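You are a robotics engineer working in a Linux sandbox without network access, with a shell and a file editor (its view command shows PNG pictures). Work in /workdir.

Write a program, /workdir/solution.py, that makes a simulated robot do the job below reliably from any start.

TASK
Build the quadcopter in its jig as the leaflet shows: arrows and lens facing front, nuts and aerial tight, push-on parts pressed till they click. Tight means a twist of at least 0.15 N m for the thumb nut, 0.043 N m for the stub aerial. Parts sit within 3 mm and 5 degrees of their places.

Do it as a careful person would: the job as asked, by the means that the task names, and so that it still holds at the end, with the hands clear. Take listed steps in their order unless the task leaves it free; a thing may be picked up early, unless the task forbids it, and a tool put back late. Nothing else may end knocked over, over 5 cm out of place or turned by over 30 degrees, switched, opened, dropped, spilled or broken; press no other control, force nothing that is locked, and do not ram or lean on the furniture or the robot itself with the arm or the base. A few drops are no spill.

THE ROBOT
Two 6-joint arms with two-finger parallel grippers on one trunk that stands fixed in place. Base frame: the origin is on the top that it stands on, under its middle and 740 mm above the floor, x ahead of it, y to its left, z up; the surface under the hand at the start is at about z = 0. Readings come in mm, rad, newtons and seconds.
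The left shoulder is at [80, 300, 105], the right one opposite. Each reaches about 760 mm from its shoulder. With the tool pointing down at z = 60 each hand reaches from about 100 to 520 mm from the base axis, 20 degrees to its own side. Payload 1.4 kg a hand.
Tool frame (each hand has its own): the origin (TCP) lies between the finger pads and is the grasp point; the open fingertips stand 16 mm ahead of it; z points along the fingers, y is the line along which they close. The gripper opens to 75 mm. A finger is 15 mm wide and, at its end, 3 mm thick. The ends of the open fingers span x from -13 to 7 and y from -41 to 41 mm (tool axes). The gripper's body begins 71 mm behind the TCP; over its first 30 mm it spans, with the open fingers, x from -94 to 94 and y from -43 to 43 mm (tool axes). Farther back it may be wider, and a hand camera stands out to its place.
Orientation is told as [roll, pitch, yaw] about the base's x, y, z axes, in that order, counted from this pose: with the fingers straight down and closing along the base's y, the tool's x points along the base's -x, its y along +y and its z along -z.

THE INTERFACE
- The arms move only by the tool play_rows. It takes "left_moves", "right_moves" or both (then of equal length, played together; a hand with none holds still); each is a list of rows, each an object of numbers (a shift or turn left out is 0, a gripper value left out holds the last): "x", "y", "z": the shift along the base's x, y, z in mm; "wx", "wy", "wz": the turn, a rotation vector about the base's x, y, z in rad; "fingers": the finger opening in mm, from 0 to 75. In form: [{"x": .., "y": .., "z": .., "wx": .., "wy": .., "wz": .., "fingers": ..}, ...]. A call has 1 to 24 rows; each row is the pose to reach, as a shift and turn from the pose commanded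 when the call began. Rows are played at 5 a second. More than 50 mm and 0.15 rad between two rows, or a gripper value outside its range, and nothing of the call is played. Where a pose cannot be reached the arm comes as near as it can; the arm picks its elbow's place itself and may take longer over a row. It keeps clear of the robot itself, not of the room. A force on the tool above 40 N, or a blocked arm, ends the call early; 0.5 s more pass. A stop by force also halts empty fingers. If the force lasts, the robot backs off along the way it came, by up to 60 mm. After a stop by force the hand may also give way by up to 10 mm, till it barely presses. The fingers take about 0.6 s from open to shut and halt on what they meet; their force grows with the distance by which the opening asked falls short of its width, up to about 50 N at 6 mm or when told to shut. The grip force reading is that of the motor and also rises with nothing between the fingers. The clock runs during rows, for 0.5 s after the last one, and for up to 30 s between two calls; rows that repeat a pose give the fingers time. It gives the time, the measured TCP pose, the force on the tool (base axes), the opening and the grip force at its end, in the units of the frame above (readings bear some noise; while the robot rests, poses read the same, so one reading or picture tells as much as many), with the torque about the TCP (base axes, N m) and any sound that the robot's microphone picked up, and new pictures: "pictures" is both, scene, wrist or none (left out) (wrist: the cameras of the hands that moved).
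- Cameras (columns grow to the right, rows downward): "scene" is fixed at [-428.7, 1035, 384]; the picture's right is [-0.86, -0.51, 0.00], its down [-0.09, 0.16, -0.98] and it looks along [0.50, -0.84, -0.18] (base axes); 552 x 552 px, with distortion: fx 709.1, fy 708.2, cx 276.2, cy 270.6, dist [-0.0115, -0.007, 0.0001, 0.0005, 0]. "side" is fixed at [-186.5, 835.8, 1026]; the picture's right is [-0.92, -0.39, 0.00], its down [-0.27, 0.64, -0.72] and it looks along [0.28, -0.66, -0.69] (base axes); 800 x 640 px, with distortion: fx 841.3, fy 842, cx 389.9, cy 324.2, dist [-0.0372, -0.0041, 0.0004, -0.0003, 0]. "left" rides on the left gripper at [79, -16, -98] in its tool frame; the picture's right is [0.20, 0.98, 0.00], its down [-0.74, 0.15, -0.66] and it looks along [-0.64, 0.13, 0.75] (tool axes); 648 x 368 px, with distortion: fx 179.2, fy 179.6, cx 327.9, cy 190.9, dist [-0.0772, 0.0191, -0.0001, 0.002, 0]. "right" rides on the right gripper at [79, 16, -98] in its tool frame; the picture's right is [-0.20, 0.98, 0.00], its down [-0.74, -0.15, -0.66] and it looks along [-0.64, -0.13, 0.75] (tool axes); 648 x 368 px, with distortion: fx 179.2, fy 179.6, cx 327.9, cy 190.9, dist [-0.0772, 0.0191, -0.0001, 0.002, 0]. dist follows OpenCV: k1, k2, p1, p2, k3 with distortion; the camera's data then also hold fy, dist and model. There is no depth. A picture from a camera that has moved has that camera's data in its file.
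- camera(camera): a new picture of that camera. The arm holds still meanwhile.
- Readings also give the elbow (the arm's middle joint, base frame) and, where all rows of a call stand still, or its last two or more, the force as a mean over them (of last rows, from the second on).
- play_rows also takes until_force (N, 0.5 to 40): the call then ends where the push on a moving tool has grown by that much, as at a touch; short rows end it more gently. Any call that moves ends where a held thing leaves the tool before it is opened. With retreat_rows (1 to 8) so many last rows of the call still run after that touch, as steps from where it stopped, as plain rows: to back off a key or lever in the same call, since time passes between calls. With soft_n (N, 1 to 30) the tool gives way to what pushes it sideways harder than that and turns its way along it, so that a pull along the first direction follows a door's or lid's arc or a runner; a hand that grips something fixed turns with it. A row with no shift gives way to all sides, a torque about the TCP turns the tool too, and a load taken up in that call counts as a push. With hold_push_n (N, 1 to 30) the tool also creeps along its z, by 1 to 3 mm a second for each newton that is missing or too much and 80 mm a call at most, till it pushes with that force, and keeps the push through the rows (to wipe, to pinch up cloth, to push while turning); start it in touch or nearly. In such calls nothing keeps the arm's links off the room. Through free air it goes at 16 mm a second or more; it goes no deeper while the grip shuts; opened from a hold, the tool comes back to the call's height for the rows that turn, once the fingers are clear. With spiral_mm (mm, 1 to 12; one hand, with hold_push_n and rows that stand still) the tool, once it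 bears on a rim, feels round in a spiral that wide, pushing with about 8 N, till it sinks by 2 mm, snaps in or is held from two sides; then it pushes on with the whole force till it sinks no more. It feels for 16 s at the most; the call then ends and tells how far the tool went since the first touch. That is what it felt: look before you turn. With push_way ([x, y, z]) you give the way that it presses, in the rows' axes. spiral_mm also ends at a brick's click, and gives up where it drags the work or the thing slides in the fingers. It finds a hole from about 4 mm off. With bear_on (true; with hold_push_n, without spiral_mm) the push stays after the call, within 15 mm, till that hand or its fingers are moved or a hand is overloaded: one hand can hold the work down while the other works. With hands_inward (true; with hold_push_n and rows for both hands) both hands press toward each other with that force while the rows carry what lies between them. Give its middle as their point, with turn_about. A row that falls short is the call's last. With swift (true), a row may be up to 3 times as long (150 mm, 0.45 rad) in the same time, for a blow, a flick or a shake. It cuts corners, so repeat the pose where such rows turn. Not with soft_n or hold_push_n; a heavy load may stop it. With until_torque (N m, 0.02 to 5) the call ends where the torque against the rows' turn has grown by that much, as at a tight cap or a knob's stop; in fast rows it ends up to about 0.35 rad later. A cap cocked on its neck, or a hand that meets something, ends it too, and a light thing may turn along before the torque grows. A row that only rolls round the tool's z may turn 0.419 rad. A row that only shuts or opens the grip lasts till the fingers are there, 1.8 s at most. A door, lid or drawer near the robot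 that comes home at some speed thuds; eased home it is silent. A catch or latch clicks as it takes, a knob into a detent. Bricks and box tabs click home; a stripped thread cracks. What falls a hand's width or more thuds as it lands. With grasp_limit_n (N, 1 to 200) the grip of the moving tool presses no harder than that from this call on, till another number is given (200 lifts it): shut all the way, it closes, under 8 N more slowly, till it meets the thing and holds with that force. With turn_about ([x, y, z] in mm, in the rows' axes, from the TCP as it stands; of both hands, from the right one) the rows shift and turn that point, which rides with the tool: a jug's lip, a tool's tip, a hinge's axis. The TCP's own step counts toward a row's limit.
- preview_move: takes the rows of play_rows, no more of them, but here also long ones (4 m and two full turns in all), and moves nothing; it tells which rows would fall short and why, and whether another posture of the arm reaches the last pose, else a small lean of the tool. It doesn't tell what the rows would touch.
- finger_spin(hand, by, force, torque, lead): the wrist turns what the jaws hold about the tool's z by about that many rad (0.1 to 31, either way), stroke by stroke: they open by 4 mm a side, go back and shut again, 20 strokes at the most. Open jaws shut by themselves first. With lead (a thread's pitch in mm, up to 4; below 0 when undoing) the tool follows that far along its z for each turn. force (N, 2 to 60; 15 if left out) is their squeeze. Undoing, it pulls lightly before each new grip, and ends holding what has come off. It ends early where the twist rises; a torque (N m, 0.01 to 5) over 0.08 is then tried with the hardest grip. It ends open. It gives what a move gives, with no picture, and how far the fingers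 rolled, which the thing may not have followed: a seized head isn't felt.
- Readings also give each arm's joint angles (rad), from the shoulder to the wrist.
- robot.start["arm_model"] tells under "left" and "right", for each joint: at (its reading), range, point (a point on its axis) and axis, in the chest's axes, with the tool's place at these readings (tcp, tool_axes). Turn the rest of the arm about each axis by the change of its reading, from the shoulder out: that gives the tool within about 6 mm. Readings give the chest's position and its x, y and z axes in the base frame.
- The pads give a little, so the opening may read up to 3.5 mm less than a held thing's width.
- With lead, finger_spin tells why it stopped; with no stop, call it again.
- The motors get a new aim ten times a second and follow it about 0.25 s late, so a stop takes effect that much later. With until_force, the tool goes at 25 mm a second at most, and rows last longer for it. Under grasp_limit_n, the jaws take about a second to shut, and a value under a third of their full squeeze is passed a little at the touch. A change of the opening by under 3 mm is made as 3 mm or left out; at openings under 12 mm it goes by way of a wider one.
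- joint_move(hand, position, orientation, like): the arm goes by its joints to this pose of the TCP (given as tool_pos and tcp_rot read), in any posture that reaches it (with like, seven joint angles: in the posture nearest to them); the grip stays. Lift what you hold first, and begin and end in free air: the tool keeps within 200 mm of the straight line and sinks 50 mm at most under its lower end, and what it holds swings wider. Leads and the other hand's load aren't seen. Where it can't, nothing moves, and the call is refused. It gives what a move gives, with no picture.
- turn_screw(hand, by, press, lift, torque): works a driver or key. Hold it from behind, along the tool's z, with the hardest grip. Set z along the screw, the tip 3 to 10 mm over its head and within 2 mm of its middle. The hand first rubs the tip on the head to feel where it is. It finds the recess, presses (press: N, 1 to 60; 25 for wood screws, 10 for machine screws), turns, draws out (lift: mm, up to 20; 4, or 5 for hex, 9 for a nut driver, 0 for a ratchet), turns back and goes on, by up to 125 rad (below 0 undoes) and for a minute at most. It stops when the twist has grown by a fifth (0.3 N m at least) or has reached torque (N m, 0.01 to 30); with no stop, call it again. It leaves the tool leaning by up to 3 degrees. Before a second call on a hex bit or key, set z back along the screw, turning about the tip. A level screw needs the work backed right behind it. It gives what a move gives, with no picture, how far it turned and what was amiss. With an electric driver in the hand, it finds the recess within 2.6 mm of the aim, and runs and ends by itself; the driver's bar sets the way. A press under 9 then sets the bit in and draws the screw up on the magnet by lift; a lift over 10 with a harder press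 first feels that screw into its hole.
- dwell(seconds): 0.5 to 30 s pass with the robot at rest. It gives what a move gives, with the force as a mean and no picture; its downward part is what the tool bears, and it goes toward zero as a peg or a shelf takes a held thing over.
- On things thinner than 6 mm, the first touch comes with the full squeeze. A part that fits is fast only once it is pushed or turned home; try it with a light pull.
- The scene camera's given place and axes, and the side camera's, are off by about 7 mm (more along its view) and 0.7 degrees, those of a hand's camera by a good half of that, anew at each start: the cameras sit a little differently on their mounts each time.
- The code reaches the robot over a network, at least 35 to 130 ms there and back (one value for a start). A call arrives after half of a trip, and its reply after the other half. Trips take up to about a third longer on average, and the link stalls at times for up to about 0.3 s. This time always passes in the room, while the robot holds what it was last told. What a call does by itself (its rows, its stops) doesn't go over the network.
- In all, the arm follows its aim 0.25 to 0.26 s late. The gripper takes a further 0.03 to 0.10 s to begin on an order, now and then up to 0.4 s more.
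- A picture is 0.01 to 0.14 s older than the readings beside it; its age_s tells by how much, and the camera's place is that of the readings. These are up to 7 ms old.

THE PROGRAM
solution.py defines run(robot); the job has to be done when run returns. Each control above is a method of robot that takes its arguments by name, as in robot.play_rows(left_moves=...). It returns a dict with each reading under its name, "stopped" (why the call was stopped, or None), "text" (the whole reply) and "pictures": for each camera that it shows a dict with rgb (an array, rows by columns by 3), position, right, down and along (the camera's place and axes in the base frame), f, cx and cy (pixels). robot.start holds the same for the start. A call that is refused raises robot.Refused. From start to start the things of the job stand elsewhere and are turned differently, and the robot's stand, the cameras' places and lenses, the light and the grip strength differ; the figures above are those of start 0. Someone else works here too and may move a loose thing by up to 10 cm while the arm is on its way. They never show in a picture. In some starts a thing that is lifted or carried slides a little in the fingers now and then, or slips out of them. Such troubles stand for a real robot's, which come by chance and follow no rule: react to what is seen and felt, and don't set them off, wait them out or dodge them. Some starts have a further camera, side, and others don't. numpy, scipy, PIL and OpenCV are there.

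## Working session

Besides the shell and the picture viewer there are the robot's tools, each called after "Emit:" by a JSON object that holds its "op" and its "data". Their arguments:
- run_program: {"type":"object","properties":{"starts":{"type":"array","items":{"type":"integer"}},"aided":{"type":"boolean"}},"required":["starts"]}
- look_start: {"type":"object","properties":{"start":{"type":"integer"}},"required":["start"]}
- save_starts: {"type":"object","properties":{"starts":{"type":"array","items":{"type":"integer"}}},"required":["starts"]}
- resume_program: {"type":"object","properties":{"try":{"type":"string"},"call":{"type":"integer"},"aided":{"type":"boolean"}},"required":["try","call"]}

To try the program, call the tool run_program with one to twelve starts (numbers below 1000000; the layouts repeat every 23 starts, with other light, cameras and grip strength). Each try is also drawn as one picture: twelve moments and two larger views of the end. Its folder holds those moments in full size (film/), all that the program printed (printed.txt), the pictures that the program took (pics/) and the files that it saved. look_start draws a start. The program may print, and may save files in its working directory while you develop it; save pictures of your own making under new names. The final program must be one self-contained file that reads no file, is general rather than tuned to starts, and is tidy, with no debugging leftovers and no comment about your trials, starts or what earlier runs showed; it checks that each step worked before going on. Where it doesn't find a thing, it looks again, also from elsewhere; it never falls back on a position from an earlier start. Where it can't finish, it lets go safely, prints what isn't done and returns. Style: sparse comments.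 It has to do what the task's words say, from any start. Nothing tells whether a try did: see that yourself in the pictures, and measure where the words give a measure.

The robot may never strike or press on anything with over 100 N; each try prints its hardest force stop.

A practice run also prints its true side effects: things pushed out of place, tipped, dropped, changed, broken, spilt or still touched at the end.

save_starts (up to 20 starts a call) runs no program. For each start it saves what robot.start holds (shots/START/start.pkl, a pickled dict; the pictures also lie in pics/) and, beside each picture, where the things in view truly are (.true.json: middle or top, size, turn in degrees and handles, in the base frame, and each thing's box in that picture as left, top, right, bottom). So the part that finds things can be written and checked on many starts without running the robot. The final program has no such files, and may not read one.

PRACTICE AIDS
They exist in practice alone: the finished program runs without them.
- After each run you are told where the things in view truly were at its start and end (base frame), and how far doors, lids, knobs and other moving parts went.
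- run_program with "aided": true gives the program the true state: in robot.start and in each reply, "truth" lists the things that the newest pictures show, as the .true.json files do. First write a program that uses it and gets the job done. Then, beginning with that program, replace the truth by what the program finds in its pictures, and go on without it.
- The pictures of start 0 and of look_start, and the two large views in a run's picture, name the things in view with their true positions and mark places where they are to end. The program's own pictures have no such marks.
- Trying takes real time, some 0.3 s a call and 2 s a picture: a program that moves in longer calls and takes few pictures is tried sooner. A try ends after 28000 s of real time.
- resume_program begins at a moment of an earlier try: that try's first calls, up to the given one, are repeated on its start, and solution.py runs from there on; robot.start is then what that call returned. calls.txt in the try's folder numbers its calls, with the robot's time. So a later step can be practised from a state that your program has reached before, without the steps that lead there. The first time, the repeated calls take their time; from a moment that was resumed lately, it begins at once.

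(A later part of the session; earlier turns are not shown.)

```bash
cd /workdir && ls -la . src dev && wc -l src/*.py dev/*.py && cat dev/mk.sh && free -m && nproc
```

```text
.:
total 152
drwxr-xr-x 10 agent agent   4096 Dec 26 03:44 .
drwxr-xr-x 22 root  root    4096 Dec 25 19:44 ..
drwxr-xr-x  2 agent agent   4096 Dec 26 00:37 __pycache__
drwxr-xr-x  2 agent agent   4096 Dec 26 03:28 dev
drwxr-xr-x  3 agent agent   4096 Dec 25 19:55 pics
drwxr-xr-x 75 agent agent   4096 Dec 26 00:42 runs
drwxr-xr-x 28 agent agent   4096 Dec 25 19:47 shots
-rw-r--r--  1 agent agent 112331 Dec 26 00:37 solution.py
drwxr-xr-x  2 agent agent   4096 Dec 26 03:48 src
drwxr-xr-x  2 agent agent   4096 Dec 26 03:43 src_034
drwxr-xr-x  3 agent agent   4096 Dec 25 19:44 start0

dev:
total 260
drwxr-xr-x  2 agent agent 4096 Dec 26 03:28 .
drwxr-xr-x 10 agent agent 4096 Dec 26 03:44 ..
-rw-r--r--  1 agent agent  946 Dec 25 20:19 ba.py
-rw-r--r--  1 agent agent 2012 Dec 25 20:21 ba2.py
-rw-r--r--  1 agent agent 2018 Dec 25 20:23 ba3.py
-rw-r--r--  1 agent agent 2783 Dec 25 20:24 ba4.py
-rw-r--r--  1 agent agent 4526 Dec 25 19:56 base.py
-rw-r--r--  1 agent agent  471 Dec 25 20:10 cal0.pkl
-rw-r--r--  1 agent agent 5059 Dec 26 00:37 common.py
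-rw-r--r--  1 agent agent  290 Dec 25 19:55 dump.py
-rw-r--r--  1 agent agent 2406 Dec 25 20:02 e1.py
-rw-r--r--  1 agent agent 2090 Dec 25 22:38 e10.py
-rw-r--r--  1 agent agent  996 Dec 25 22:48 e11.py
-rw-r--r--  1 agent agent 1490 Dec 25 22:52 e12.py
-rw-r--r--  1 agent agent  669 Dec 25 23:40 e13.py
-rw-r--r--  1 agent agent  731 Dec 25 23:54 e14.py
-rw-r--r--  1 agent agent 1275 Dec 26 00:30 e15.py
-rw-r--r--  1 agent agent 2894 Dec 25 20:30 e2.py
-rw-r--r--  1 agent agent  892 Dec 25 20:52 e3.py
-rw-r--r--  1 agent agent 1820 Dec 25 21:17 e4.py
-rw-r--r--  1 agent agent  976 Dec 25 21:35 e5.py
-rw-r--r--  1 agent agent  375 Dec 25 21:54 e6.py
-rw-r--r--  1 agent agent  893 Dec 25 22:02 e7.py
-rw-r--r--  1 agent agent  923 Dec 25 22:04 e8.py
-rw-r--r--  1 agent agent  328 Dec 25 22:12 e9.py
-rw-r--r--  1 agent agent 3073 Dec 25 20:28 fing.py
-rw-r--r--  1 agent agent 1227 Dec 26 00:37 full.py
-rw-r--r--  1 agent agent 7088 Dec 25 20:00 jigT.pkl
-rw-r--r--  1 agent agent 7217 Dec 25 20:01 jigT2.pkl
-rw-r--r--  1 agent agent 2442 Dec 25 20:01 jigdef.py
-rw-r--r--  1 agent agent  713 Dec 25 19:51 k1.py
-rw-r--r--  1 agent agent 1230 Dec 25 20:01 kin0.py
-rw-r--r--  1 agent agent 4315 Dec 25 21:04 layout0.pkl
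-rw-r--r--  1 agent agent 4315 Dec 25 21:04 layout1.pkl
-rw-r--r--  1 agent agent 4315 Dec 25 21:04 layout2.pkl
-rw-r--r--  1 agent agent 4315 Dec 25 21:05 layout3.pkl
-rw-r--r--  1 agent agent 4137 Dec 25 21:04 layout4.pkl
-rw-r--r--  1 agent agent 4315 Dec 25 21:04 layout5.pkl
-rw-r--r--  1 agent agent 4315 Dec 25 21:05 layout6.pkl
-rw-r--r--  1 agent agent 4315 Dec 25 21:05 layout7.pkl
-rw-r--r--  1 agent agent  552 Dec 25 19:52 lf.py
-rw-r--r--  1 agent agent 1829 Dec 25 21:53 lib.py
-rw-r--r--  1 agent agent  756 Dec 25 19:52 m.py
-rwxr-xr-x  1 agent agent  111 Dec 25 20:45 mk.sh
-rw-r--r--  1 agent agent 1091 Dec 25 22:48 n.py
-rw-r--r--  1 agent agent 3509 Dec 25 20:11 partdef.py
-rw-r--r--  1 agent agent  461 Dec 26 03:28 pl.py
-rw-r--r--  1 agent agent 1010 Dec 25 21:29 plot.py
-rw-r--r--  1 agent agent 3838 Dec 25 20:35 refit.py
-rw-r--r--  1 agent agent 2810 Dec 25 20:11 t.py
-rw-r--r--  1 agent agent 1693 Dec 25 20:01 t2.py
-rw-r--r--  1 agent agent 5606 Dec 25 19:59 tools.py

src:
total 148
drwxr-xr-x  2 agent agent  4096 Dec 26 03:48 .
drwxr-xr-x 10 agent agent  4096 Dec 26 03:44 ..
-rw-r--r--  1 agent agent  1828 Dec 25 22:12 a_geom.py
-rw-r--r--  1 agent agent 17562 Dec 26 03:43 b_vision.py
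-rw-r--r--  1 agent agent  8031 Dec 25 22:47 c_models.py
-rw-r--r--  1 agent agent  8413 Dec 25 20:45 d_kin.py
-rw-r--r--  1 agent agent  4185 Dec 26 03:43 e_room.py
-rw-r--r--  1 agent agent  7805 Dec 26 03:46 f_find.py
-rw-r--r--  1 agent agent  7979 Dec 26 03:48 g_hand.py
-rw-r--r--  1 agent agent 19146 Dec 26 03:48 h_cell.py
-rw-r--r--  1 agent agent 11403 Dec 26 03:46 i_plan.py
-rw-r--r--  1 agent agent  1299 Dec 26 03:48 j_goals.py
-rw-r--r--  1 agent agent  7095 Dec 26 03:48 k_handle.py
-rw-r--r--  1 agent agent 13019 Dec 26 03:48 l_fit.py
-rw-r--r--  1 agent agent  6204 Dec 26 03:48 m_job.py
-rw-r--r--  1 agent agent   441 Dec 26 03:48 z_run.py
    87 src/a_geom.py
   359 src/b_vision.py
   148 src/c_models.py
   167 src/d_kin.py
    86 src/e_room.py
   161 src/f_find.py
   165 src/g_hand.py
   367 src/h_cell.py
   194 src/i_plan.py
    22 src/j_goals.py
   135 src/k_handle.py
   241 src/l_fit.py
   125 src/m_job.py
    14 src/z_run.py
    18 dev/ba.py
    33 dev/ba2.py
    31 dev/ba3.py
    39 dev/ba4.py
    86 dev/base.py
   101 dev/common.py
     5 dev/dump.py
    42 dev/e1.py
    33 dev/e10.py
    15 dev/e11.py
    25 dev/e12.py
    14 dev/e13.py
    14 dev/e14.py
    20 dev/e15.py
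    42 dev/e2.py
    16 dev/e3.py
    27 dev/e4.py
    18 dev/e5.py
     9 dev/e6.py
    19 dev/e7.py
    13 dev/e8.py
     7 dev/e9.py
    50 dev/fing.py
    26 dev/full.py
    33 dev/jigdef.py
    12 dev/k1.py
    20 dev/kin0.py
    12 dev/lf.py
    32 dev/lib.py
    15 dev/m.py
    16 dev/n.py
    42 dev/partdef.py
     7 dev/pl.py
    13 dev/plot.py
    54 dev/refit.py
    36 dev/t.py
    22 dev/t2.py
    97 dev/tools.py
  3385 total
#!/bin/bash
cd /workdir; cat src/[a-y]_*.py dev/common.py "$@" > solution.py; python -m py_compile solution.py
               total        used        free      shared  buff/cache   available
Mem:            3984         366        3625          13         232        3617
Swap:              0           0           0
2
```

```bash
cd /workdir && cat src/a_geom.py src/b_vision.py
```

```text
"""Builds the quadcopter in its jig, guided by shape models fitted to the hand cameras' pictures."""
import collections
import contextlib
import copy
import functools
import itertools

import cv2
import numpy as np
from scipy.spatial import ConvexHull
from scipy.spatial.transform import Rotation

PI = np.pi
DEG = PI / 180
UP = np.array([0., 0., 1.])
DOWN = np.diag([-1., 1., -1.])


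# ---------------------------------------------------------------- poses

def rot(v):
    return cv2.Rodrigues(np.array(v, float))[0]


def rotvec(R):
    w = np.array([R[2, 1] - R[1, 2], R[0, 2] - R[2, 0], R[1, 0] - R[0, 1]]) / 2
    angle = np.arctan2(np.sqrt(w @ w), (np.trace(R[:3, :3]) - 1) / 2)
    return w / np.sinc(angle / PI) if angle < 3 else Rotation.from_matrix(R[:3, :3]).as_rotvec()


def rx(a):
    return rot([a, 0, 0])


def ry(a):
    return rot([0, a, 0])


def rz(a):
    return rot([0, 0, a])


def pose(p=(0, 0, 0), R=None):
    T = np.eye(4)
    T[:3, 3] = p
    if R is not None:
        T[:3, :3] = R
    return T


def inv(T):
    return pose(-T[:3, 3] @ T[:3, :3], T[:3, :3].T)


def apply(T, points):
    return np.asarray(points, float) @ T[:3, :3].T + T[:3, 3]


def nudged(T, step):
    """T shifted by step[:3] and turned about its own origin by step[3:], both in the outer axes."""
    return pose(T[:3, 3] + step[:3], rot(step[3:]) @ T[:3, :3])


def gap_between(A, B):
    """The step that takes B to A."""
    return np.r_[A[:3, 3] - B[:3, 3], rotvec(A[:3, :3] @ B[:3, :3].T)]


def shifted(T, shift):
    return pose(T[:3, 3] + shift, T[:3, :3])


def heading(T):
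    return np.arctan2(T[1, 0], T[0, 0])


def wrap(a, period=2 * PI):
    return (a + period / 2) % period - period / 2


def norm(v):
    return np.linalg.norm(v, axis=-1)


def unit(v):
    return v / np.maximum(norm(v), 1e-9)[..., None]


# ---------------------------------------------------------------- shape models

class Solid:
    """A convex piece of a model. Its colour is that of an upward face when the table looks like TABLE."""

    def __init__(self, points, colour, trust=1.0):
        self.points = np.array(points, float)
        self.colour, self.trust = np.array(colour, float), trust

    def moved(self, T):
        return Solid(apply(T, self.points), self.colour, self.trust)


def box(x, y, z, colour, trust=1.0):
    return Solid(list(itertools.product(x, y, z)), colour, trust)


def slab(outline, z, colour, trust=1.0):
    return Solid([(x, y, h) for x, y in outline for h in z], colour, trust)


def lathe(profile, colour, at=(0, 0), trust=1.0, sides=None):
    """A convex body of revolution; profile lists (radius, height)."""
    widest = max(r for r, _ in profile)
    n = sides or (12 if widest < 4.2 else 20 if widest < 9.2 else 32)
    a = np.arange(n) * 2 * PI / n
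    grow = 1 if sides else 1 + (PI / n) ** 2 / 3
    return Solid([(at[0] + r * grow * c, at[1] + r * grow * s, z) for r, z in profile
                  for c, s in zip(np.cos(a), np.sin(a))], colour, trust)


def rod(r, z, colour, at=(0, 0), trust=1.0):
    return lathe([(r, z[0]), (r, z[1])], colour, at, trust)


def spot(r, z, colour, at=(0, 0), trust=1.0):
    return rod(r, (z - 0.06, z + 0.06), colour, at, trust)


def skin(solids, spacing):
    """Points over the surfaces of convex solids."""
    points = []
    for s in solids:
        for tri in s.points[ConvexHull(s.points).simplices]:
            n = int(norm(tri - tri[[1, 2, 0]]).max() / spacing * 2) + 1
            points += [np.array([(i, j, n - i - j) for i in range(n + 1) for j in range(n + 1 - i)]) / n @ tri]
    points = np.vstack(points)
    corners = np.vstack([s.points for s in solids if len(s.points) < 12] + [points[:1]])
    return np.vstack([corners, points[np.unique((points / spacing).round(), axis=0, return_index=True)[1]]])


class Model:
    """Solids, with sample points along their edges."""

    def __init__(self, solids, spacing=2.0):
        self.solids = solids
        self.corners = np.vstack([s.points for s in solids])
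        self.planes, samples, base = [], [], 0
        for k, s in enumerate(solids):
            hull = ConvexHull(s.points)
            eq = hull.equations
            self.planes.append(eq[np.unique(eq.round(5), axis=0, return_index=True)[1]])
            for f, (tri, around) in enumerate(zip(hull.simplices, hull.neighbors)):
                for c, g in enumerate(around):
                    i, j = tri[c - 1], tri[c - 2]
                    length = norm(s.points[i] - s.points[j])
                    if g < f or eq[f, :3] @ eq[g, :3] > 0.9999 or length < 0.5 or not s.trust:
                        continue
                    n = max(1, round(length / spacing))
                    samples += [(k, base + i, base + j, (m + 0.5) / n, length / n, *eq[f, :3], *eq[g, :3])
                                for m in range(n)]
            base += len(s.points)
        samples = np.array(samples).reshape(-1, 11)
        self.owner, self.first, self.second = samples[:, :3].astype(int).T
        self.share, self.length = samples[:, 3], samples[:, 4]
        self.face_a, self.face_b = samples[:, 5:8], samples[:, 8:]
        along = self.corners[self.second] - self.corners[self.first]
        self.points = self.corners[self.first] + along * self.share[:, None]
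        self.along = unit(along)
        self.sharp = (self.face_a * self.face_b).sum(1) < 0.6
        self.centres = np.array([(s.points.min(0) + s.points.max(0)) / 2 for s in solids])
        self.radii = np.array([norm(s.points - c).max() for s, c in zip(solids, self.centres)])
        self.colours = np.array([s.colour for s in solids])
        self.trust = np.array([s.trust for s in solids])

    def cast(self, eye, rays, depth):
        """For rays that meet the model nearer than depth (which is updated): the solid and its normal."""
        solid, normal = np.full(len(rays), -1), np.zeros((len(rays), 3))
        to = self.centres - eye
        near = (to ** 2).sum(1)[:, None] - np.maximum(to @ rays.T, 0) ** 2 < self.radii[:, None] ** 2
        for k in np.flatnonzero(near.any(1)):
            idx, eq = np.flatnonzero(near[k]), self.planes[k]
            slope = rays[idx] @ eq[:, :3].T + 1e-12
            t = -(eq[:, :3] @ eye + eq[:, 3]) / slope
            entry = np.where(slope < 0, t, -np.inf)
            face, t_in = entry.argmax(1), entry.max(1)
            hit = (t_in > 0) & (t_in < np.where(slope > 0, t, np.inf).min(1)) & (t_in < depth[idx])
            idx = idx[hit]
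            depth[idx], solid[idx], normal[idx] = t_in[hit], k, eq[face[hit], :3]
        return solid, normal


class Body:
    """A model at a pose. spread is None for a known pose, else the prior's 6 x 6 covariance."""

    def __init__(self, model, T, spread=None, tracked=True):
        self.model, self.T, self.spread, self.tracked = model, T, spread, tracked
        self.support = 0.0


def spread_of(shift, turn, R=np.eye(3)):
    """Covariance from standard deviations (mm, degrees) along the axes R."""
    S = np.zeros((6, 6))
    S[:3, :3] = R @ np.diag(np.ones(3) * np.square(shift)) @ R.T
    S[3:, 3:] = R @ np.diag(np.ones(3) * np.square(np.multiply(turn, DEG))) @ R.T
    return S


# ---------------------------------------------------------------- pictures

TABLE = np.array([135., 143., 160.])
UNSHADE = np.eye(3) - 0.65 * np.outer(unit(TABLE), unit(TABLE))
Layers = collections.namedtuple('Layers', 'image tones bare')


def tones(rgb):
    """Brightness and two colour ratios, on a logarithmic scale."""
    log = np.log(np.maximum(rgb, 0) + 12)
    return np.stack([log.mean(-1), log[..., 0] - log[..., 1], log[..., 2] - log[..., 1]], -1)


class Exposure:
    """A picture, with the gains by colour and by place that give the table its usual colour."""

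    def __init__(self, raw, gain=1.0, light=np.ones((2, 2))):
        self.raw, self.gain, self.light = raw, np.float32(gain), np.float32(light)


@functools.lru_cache(4)
def develop(exposure):
    image = exposure.raw * exposure.gain / cv2.resize(exposure.light, exposure.raw.shape[1::-1])[..., None]
    tone = tones(cv2.GaussianBlur(image, (0, 0), 0.7))
    d = tone - np.float32(tones(TABLE))
    unlike = (d[..., 0] / np.where(d[..., 0] > 0, 0.14, 0.2)) ** 2 + (norm(d[..., 1:]) / 0.04) ** 2
    return Layers(image, tone, np.float32(np.exp(-0.5 * unlike)))


class View:
    """A picture with its camera's pose T. riders are the models that move with the camera."""

    def __init__(self, picture, T):
        self.T, self.spread, self.riders = T, None, []
        self.focal = np.array([picture['f'], picture.get('fy', picture['f'])])
        self.centre = np.array([picture['cx'], picture['cy']])
        self.dist = np.array(picture.get('dist', np.zeros(5)), float)
        self.exposure = Exposure(np.array(picture['rgb'], np.uint8))
        self.size = np.array(self.exposure.raw.shape[1::-1])

    def layers(self):
        return develop(self.exposure)

    def pixels(self, local):
        z = np.maximum(local[..., 2], 1e-3)
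        x, y = np.clip(local[..., 0] / z, -4, 4), np.clip(local[..., 1] / z, -4, 4)
        k1, k2, p1, p2, k3 = self.dist
        r2 = x * x + y * y
        g = 1 + r2 * (k1 + r2 * (k2 + r2 * k3))
        return np.stack([x * g + 2 * p1 * x * y + p2 * (r2 + 2 * x * x),
                         y * g + 2 * p2 * x * y + p1 * (r2 + 2 * y * y)], -1) * self.focal + self.centre

    def project(self, points):
        return self.pixels((points - self.T[:3, 3]) @ self.T[:3, :3])

    def rays(self, uv):
        K = np.array([[self.focal[0], 0, self.centre[0]], [0, self.focal[1], self.centre[1]], [0, 0, 1]])
        flat = cv2.undistortPointsIter(np.array(uv, float).reshape(-1, 1, 2), K, self.dist, None, None,
                                       (cv2.TERM_CRITERIA_COUNT, 20, 0)).reshape(-1, 2)
        return unit(np.c_[flat, np.ones(len(flat))]) @ self.T[:3, :3].T

    def on_plane(self, uv, z):
        rays = self.rays(uv)
        return self.T[:3, 3] + rays * ((z - self.T[2, 3]) / np.minimum(rays[:, 2], -0.02))[:, None]

    def inside(self, uv, border=3):
        return ((uv > border) & (uv < self.size - 1 - border)).all(-1)

    def sample(self, uv, layer='image'):
        image = getattr(self.layers(), layer)
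        flat = np.asarray(uv, np.float32).reshape(-1, 2)
        grid = np.zeros((len(flat) // 512 + 1, 512, 2), np.float32)
        grid.reshape(-1, 2)[:len(flat)] = flat
        got = cv2.remap(image, grid, None, cv2.INTER_LINEAR, borderMode=cv2.BORDER_REPLICATE)
        return got.reshape(-1, *image.shape[2:])[:len(flat)].reshape(*uv.shape[:-1], *image.shape[2:])

    def with_riders(self, bodies):
        return bodies + [Body(m, self.T @ T, tracked=False) for m, T in self.riders]

    def trace(self, bodies, rays):
        """Per ray: the body and solid that it meets (-1: none), the distance and the expected colour."""
        depth = np.full(len(rays), 1e5)
        which, solid = np.full(len(rays), -1), np.full(len(rays), -1)
        colour = np.tile(TABLE, (len(rays), 1))
        for b, body in enumerate(bodies):
            R = body.T[:3, :3]
            s, normal = body.model.cast((self.T[:3, 3] - body.T[:3, 3]) @ R, rays @ R, depth)
            hit = s >= 0
            which[hit], solid[hit] = b, s[hit]
            shade = 0.58 + 0.42 * np.maximum(normal[hit] @ R[2], -0.3)
            colour[hit] = body.model.colours[s[hit]] * shade[:, None]
        return which, solid, depth, colour


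class Edges:
    """The edge points of the tracked bodies that a view should show."""

    def __init__(self, view, bodies):
        eye, found = view.T[:3, 3], []
        for b, body in enumerate(bodies):
            if not body.tracked:
                continue
            m = body.model
            to_eye = (eye - body.T[:3, 3]) @ body.T[:3, :3] - m.points
            a, c = (to_eye * m.face_a).sum(1) > 0, (to_eye * m.face_b).sum(1) > 0
            idx = np.flatnonzero((a != c) | (a & m.sharp))
            found.append(np.c_[np.full(len(idx), b), idx, m.owner[idx], m.points[idx], apply(body.T, m.points[idx]),
                               m.along[idx] @ body.T[:3, :3].T, m.length[idx], m.trust[m.owner[idx]]])
        rows = np.vstack(found)
        rows = rows[view.inside(view.project(rows[:, 6:9]), 4)]
        body, index, owner = rows[:, :3].astype(int).T
        world, along = rows[:, 6:9], rows[:, 9:12]
        uv = view.project(world)
        tangent = (view.project(world + 0.1 * along) - uv) * 10
        normal = unit(tangent) @ np.array([[0., 1.], [-1., 0.]])
        distance = norm(world - eye)
        side = unit(np.cross(world - eye, along))
        side *= np.sign(((view.project(world + 0.1 * side) - uv) * normal).sum(1))[:, None]
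        side *= 0.7 * distance[:, None] / view.focal[0]
        rays = unit(np.vstack([world - side, world + side]) - eye)
        which, solid, depth, colour = (a.reshape(2, len(uv), *a.shape[1:])
                                       for a in view.trace(view.with_riders(bodies), rays))
        own = (which == body) & (solid == owner)
        covered = ~own & (depth < distance - 2.5)
        change = colour[1] - colour[0]
        keep = own.any(0) & ~covered.any(0) & (norm(change) > 22)
        self.body, self.index, self.local = body[keep], index[keep], rows[keep, 3:6]
        self.uv, self.normal, self.change = uv[keep], normal[keep], change[keep]
        self.sides, self.behind = colour[:, keep], which[:, keep]
        self.weight = (np.minimum(norm(tangent) * rows[:, 12], 4) / 3 * rows[:, 13])[keep]

    def response(self, view, uv):
        """How much the picture looks like each edge at the given pixels (n, k, 2): 0 to about 1."""
        n = self.normal[:, None]
        t = n @ np.array([[0., -0.6], [0.6, 0.]])
        before = (view.sample(uv - n + t) + view.sample(uv - n - t)) / 2
        after = (view.sample(uv + n + t) + view.sample(uv + n - t)) / 2
        step, change = (after - before) @ UNSHADE, self.change @ UNSHADE
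        rise = (step * unit(change)[:, None]).sum(-1)
        match = np.maximum(rise, 0) / (norm(step) + 1)
        return rise, match ** 2 * np.tanh(np.maximum(rise, 0) / (0.3 * norm(change)[:, None] + 2.5))

    def search(self, view, reach):
        """Finds each edge along its normal, within reach pixels."""
        offsets = np.arange(-reach - 0.5, reach + 0.6, 0.5)
        rise, score = self.response(view, self.uv[:, None] + offsets[:, None] * self.normal[:, None])
        peak = (rise[:, 1:-1] >= rise[:, :-2]) & (rise[:, 1:-1] > rise[:, 2:])
        k = (score[:, 1:-1] * peak * np.exp(-0.7 * (offsets[1:-1] / reach) ** 2)).argmax(1)
        n = np.arange(len(k))
        lo, mid, hi = rise[n, k], rise[n, k + 1], rise[n, k + 2]
        self.offset = offsets[k + 1] + 0.25 * np.clip((hi - lo) / np.maximum(2 * mid - lo - hi, 1e-3), -1, 1)
        self.score = score[n, k + 1] * peak[n, k]
        self.seen = self.uv + self.offset[:, None] * self.normal

    def best_shift(self, view, reach, mask=None):
        """The shift of the whole outline in the picture that suits it best."""
        mask = np.ones(len(self.uv), bool) if mask is None else mask
        steps = np.arange(-reach, reach + 0.1, 1.0 if reach < 9 else 1.5)
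        shifts = np.array(list(itertools.product(steps, steps)))
        some = self.subset(np.flatnonzero(mask)[::max(1, mask.sum() // 350)])
        total = some.weight @ some.response(view, some.uv[:, None] + shifts)[1] / max(some.weight.sum(), 1e-6)
        k = (total * np.exp(-0.15 * (norm(shifts) / reach) ** 2)).argmax()
        return shifts[k], total[k]

    def subset(self, idx):
        part = object.__new__(Edges)
        part.uv, part.normal, part.change, part.weight = (self.uv[idx], self.normal[idx], self.change[idx],
                                                          self.weight[idx])
        return part

    def residuals(self, view, bodies):
        """Edge distances in pixels, with the world points and the distances' slopes by them."""
        Ts = np.array([b.T for b in bodies])[self.body]
        world = np.einsum('nij,nj->ni', Ts[:, :3, :3], self.local) + Ts[:, :3, 3]
        uv = view.project(world[:, None] + np.vstack([np.zeros(3), 0.05 * np.eye(3)]))
        slope = ((uv[:, 1:] - uv[:, :1]) * self.normal[:, None]).sum(-1) / 0.05
        return ((self.seen - uv[:, 0]) * self.normal).sum(1), world, slope


EDGE_NOISE = 1.0


def fit(views, bodies, reaches=(5, 3, 2), coarse=0):
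    """Moves the views and bodies that have a spread until the models' edges lie on the pictures' edges.

    Leaves in each body the share of its outline that was found (support) and its length in pixels (extent),
    and in each free item its covariance (doubt).
    """
    free = [item for item in views + bodies if item.spread is not None]
    slot = {id(item): slice(6 * k, 6 * k + 6) for k, item in enumerate(free)}
    priors = [(item.T, np.linalg.inv(item.spread)) for item in free]
    H = np.eye(6 * len(free))
    for stage, reach in enumerate(((0,) if coarse else ()) + tuple(reaches)):
        edges = [Edges(view, bodies) for view in views]
        for view, e in zip(views, edges):
            if not reach:
                e.seen, e.score = e.uv.copy(), np.ones(len(e.uv))
                for b in np.unique(e.body):
                    if view.spread is not None or bodies[b].spread is not None:
                        e.seen[e.body == b] += e.best_shift(view, coarse, e.body == b)[0]
            elif len(e.uv):
                e.search(view, reach)
            else:
                e.seen, e.score = e.uv, np.zeros(0)
        for it in range(4 if free else 0):
            H, g = np.zeros((6 * len(free),) * 2), np.zeros(6 * len(free))
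            for item, (T0, info) in zip(free, priors):
                s = slot[id(item)]
                H[s, s] += info
                g[s] += info @ gap_between(T0, item.T)
            for view, e in zip(views, edges):
                r, world, slope = e.residuals(view, bodies)
                J = np.zeros((len(r), len(g)))
                if view.spread is not None:
                    J[:, slot[id(view)]] = -np.c_[slope, np.cross(world - view.T[:3, 3], slope)]
                for b, body in enumerate(bodies):
                    if body.spread is not None:
                        m = e.body == b
                        J[m, slot[id(body)]] = np.c_[slope[m], np.cross(world[m] - body.T[:3, 3], slope[m])]
                soft = max(reach * (0.6, 0.4, 0.3, 0.25)[it], 0.5) if reach else 30
                w = e.weight * e.score / (1 + (r / soft) ** 2) ** 2 / EDGE_NOISE ** 2
                if not reach:
                    w *= 0.1
                H += J.T @ (J * w[:, None])
                g += J.T @ (w * r)
            step = np.linalg.solve(H, g)
            for item in free:
                item.T = nudged(item.T, step[slot[id(item)]])
    doubt = np.linalg.inv(H)
    for item in free:
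        item.doubt = doubt[slot[id(item)], slot[id(item)]]
    found, extent = np.zeros(len(bodies)), np.zeros(len(bodies))
    for view, e in zip(views, edges):
        e.miss = e.residuals(view, bodies)[0]
        np.add.at(found, e.body, e.weight * np.minimum(e.score * 1.5, 1) * np.exp(-0.5 * (e.miss / 0.8) ** 2))
        np.add.at(extent, e.body, e.weight)
    for body, f, n in zip(bodies, found, extent):
        body.support, body.extent = f / max(n, 1e-6), 3 * n
    return edges
```

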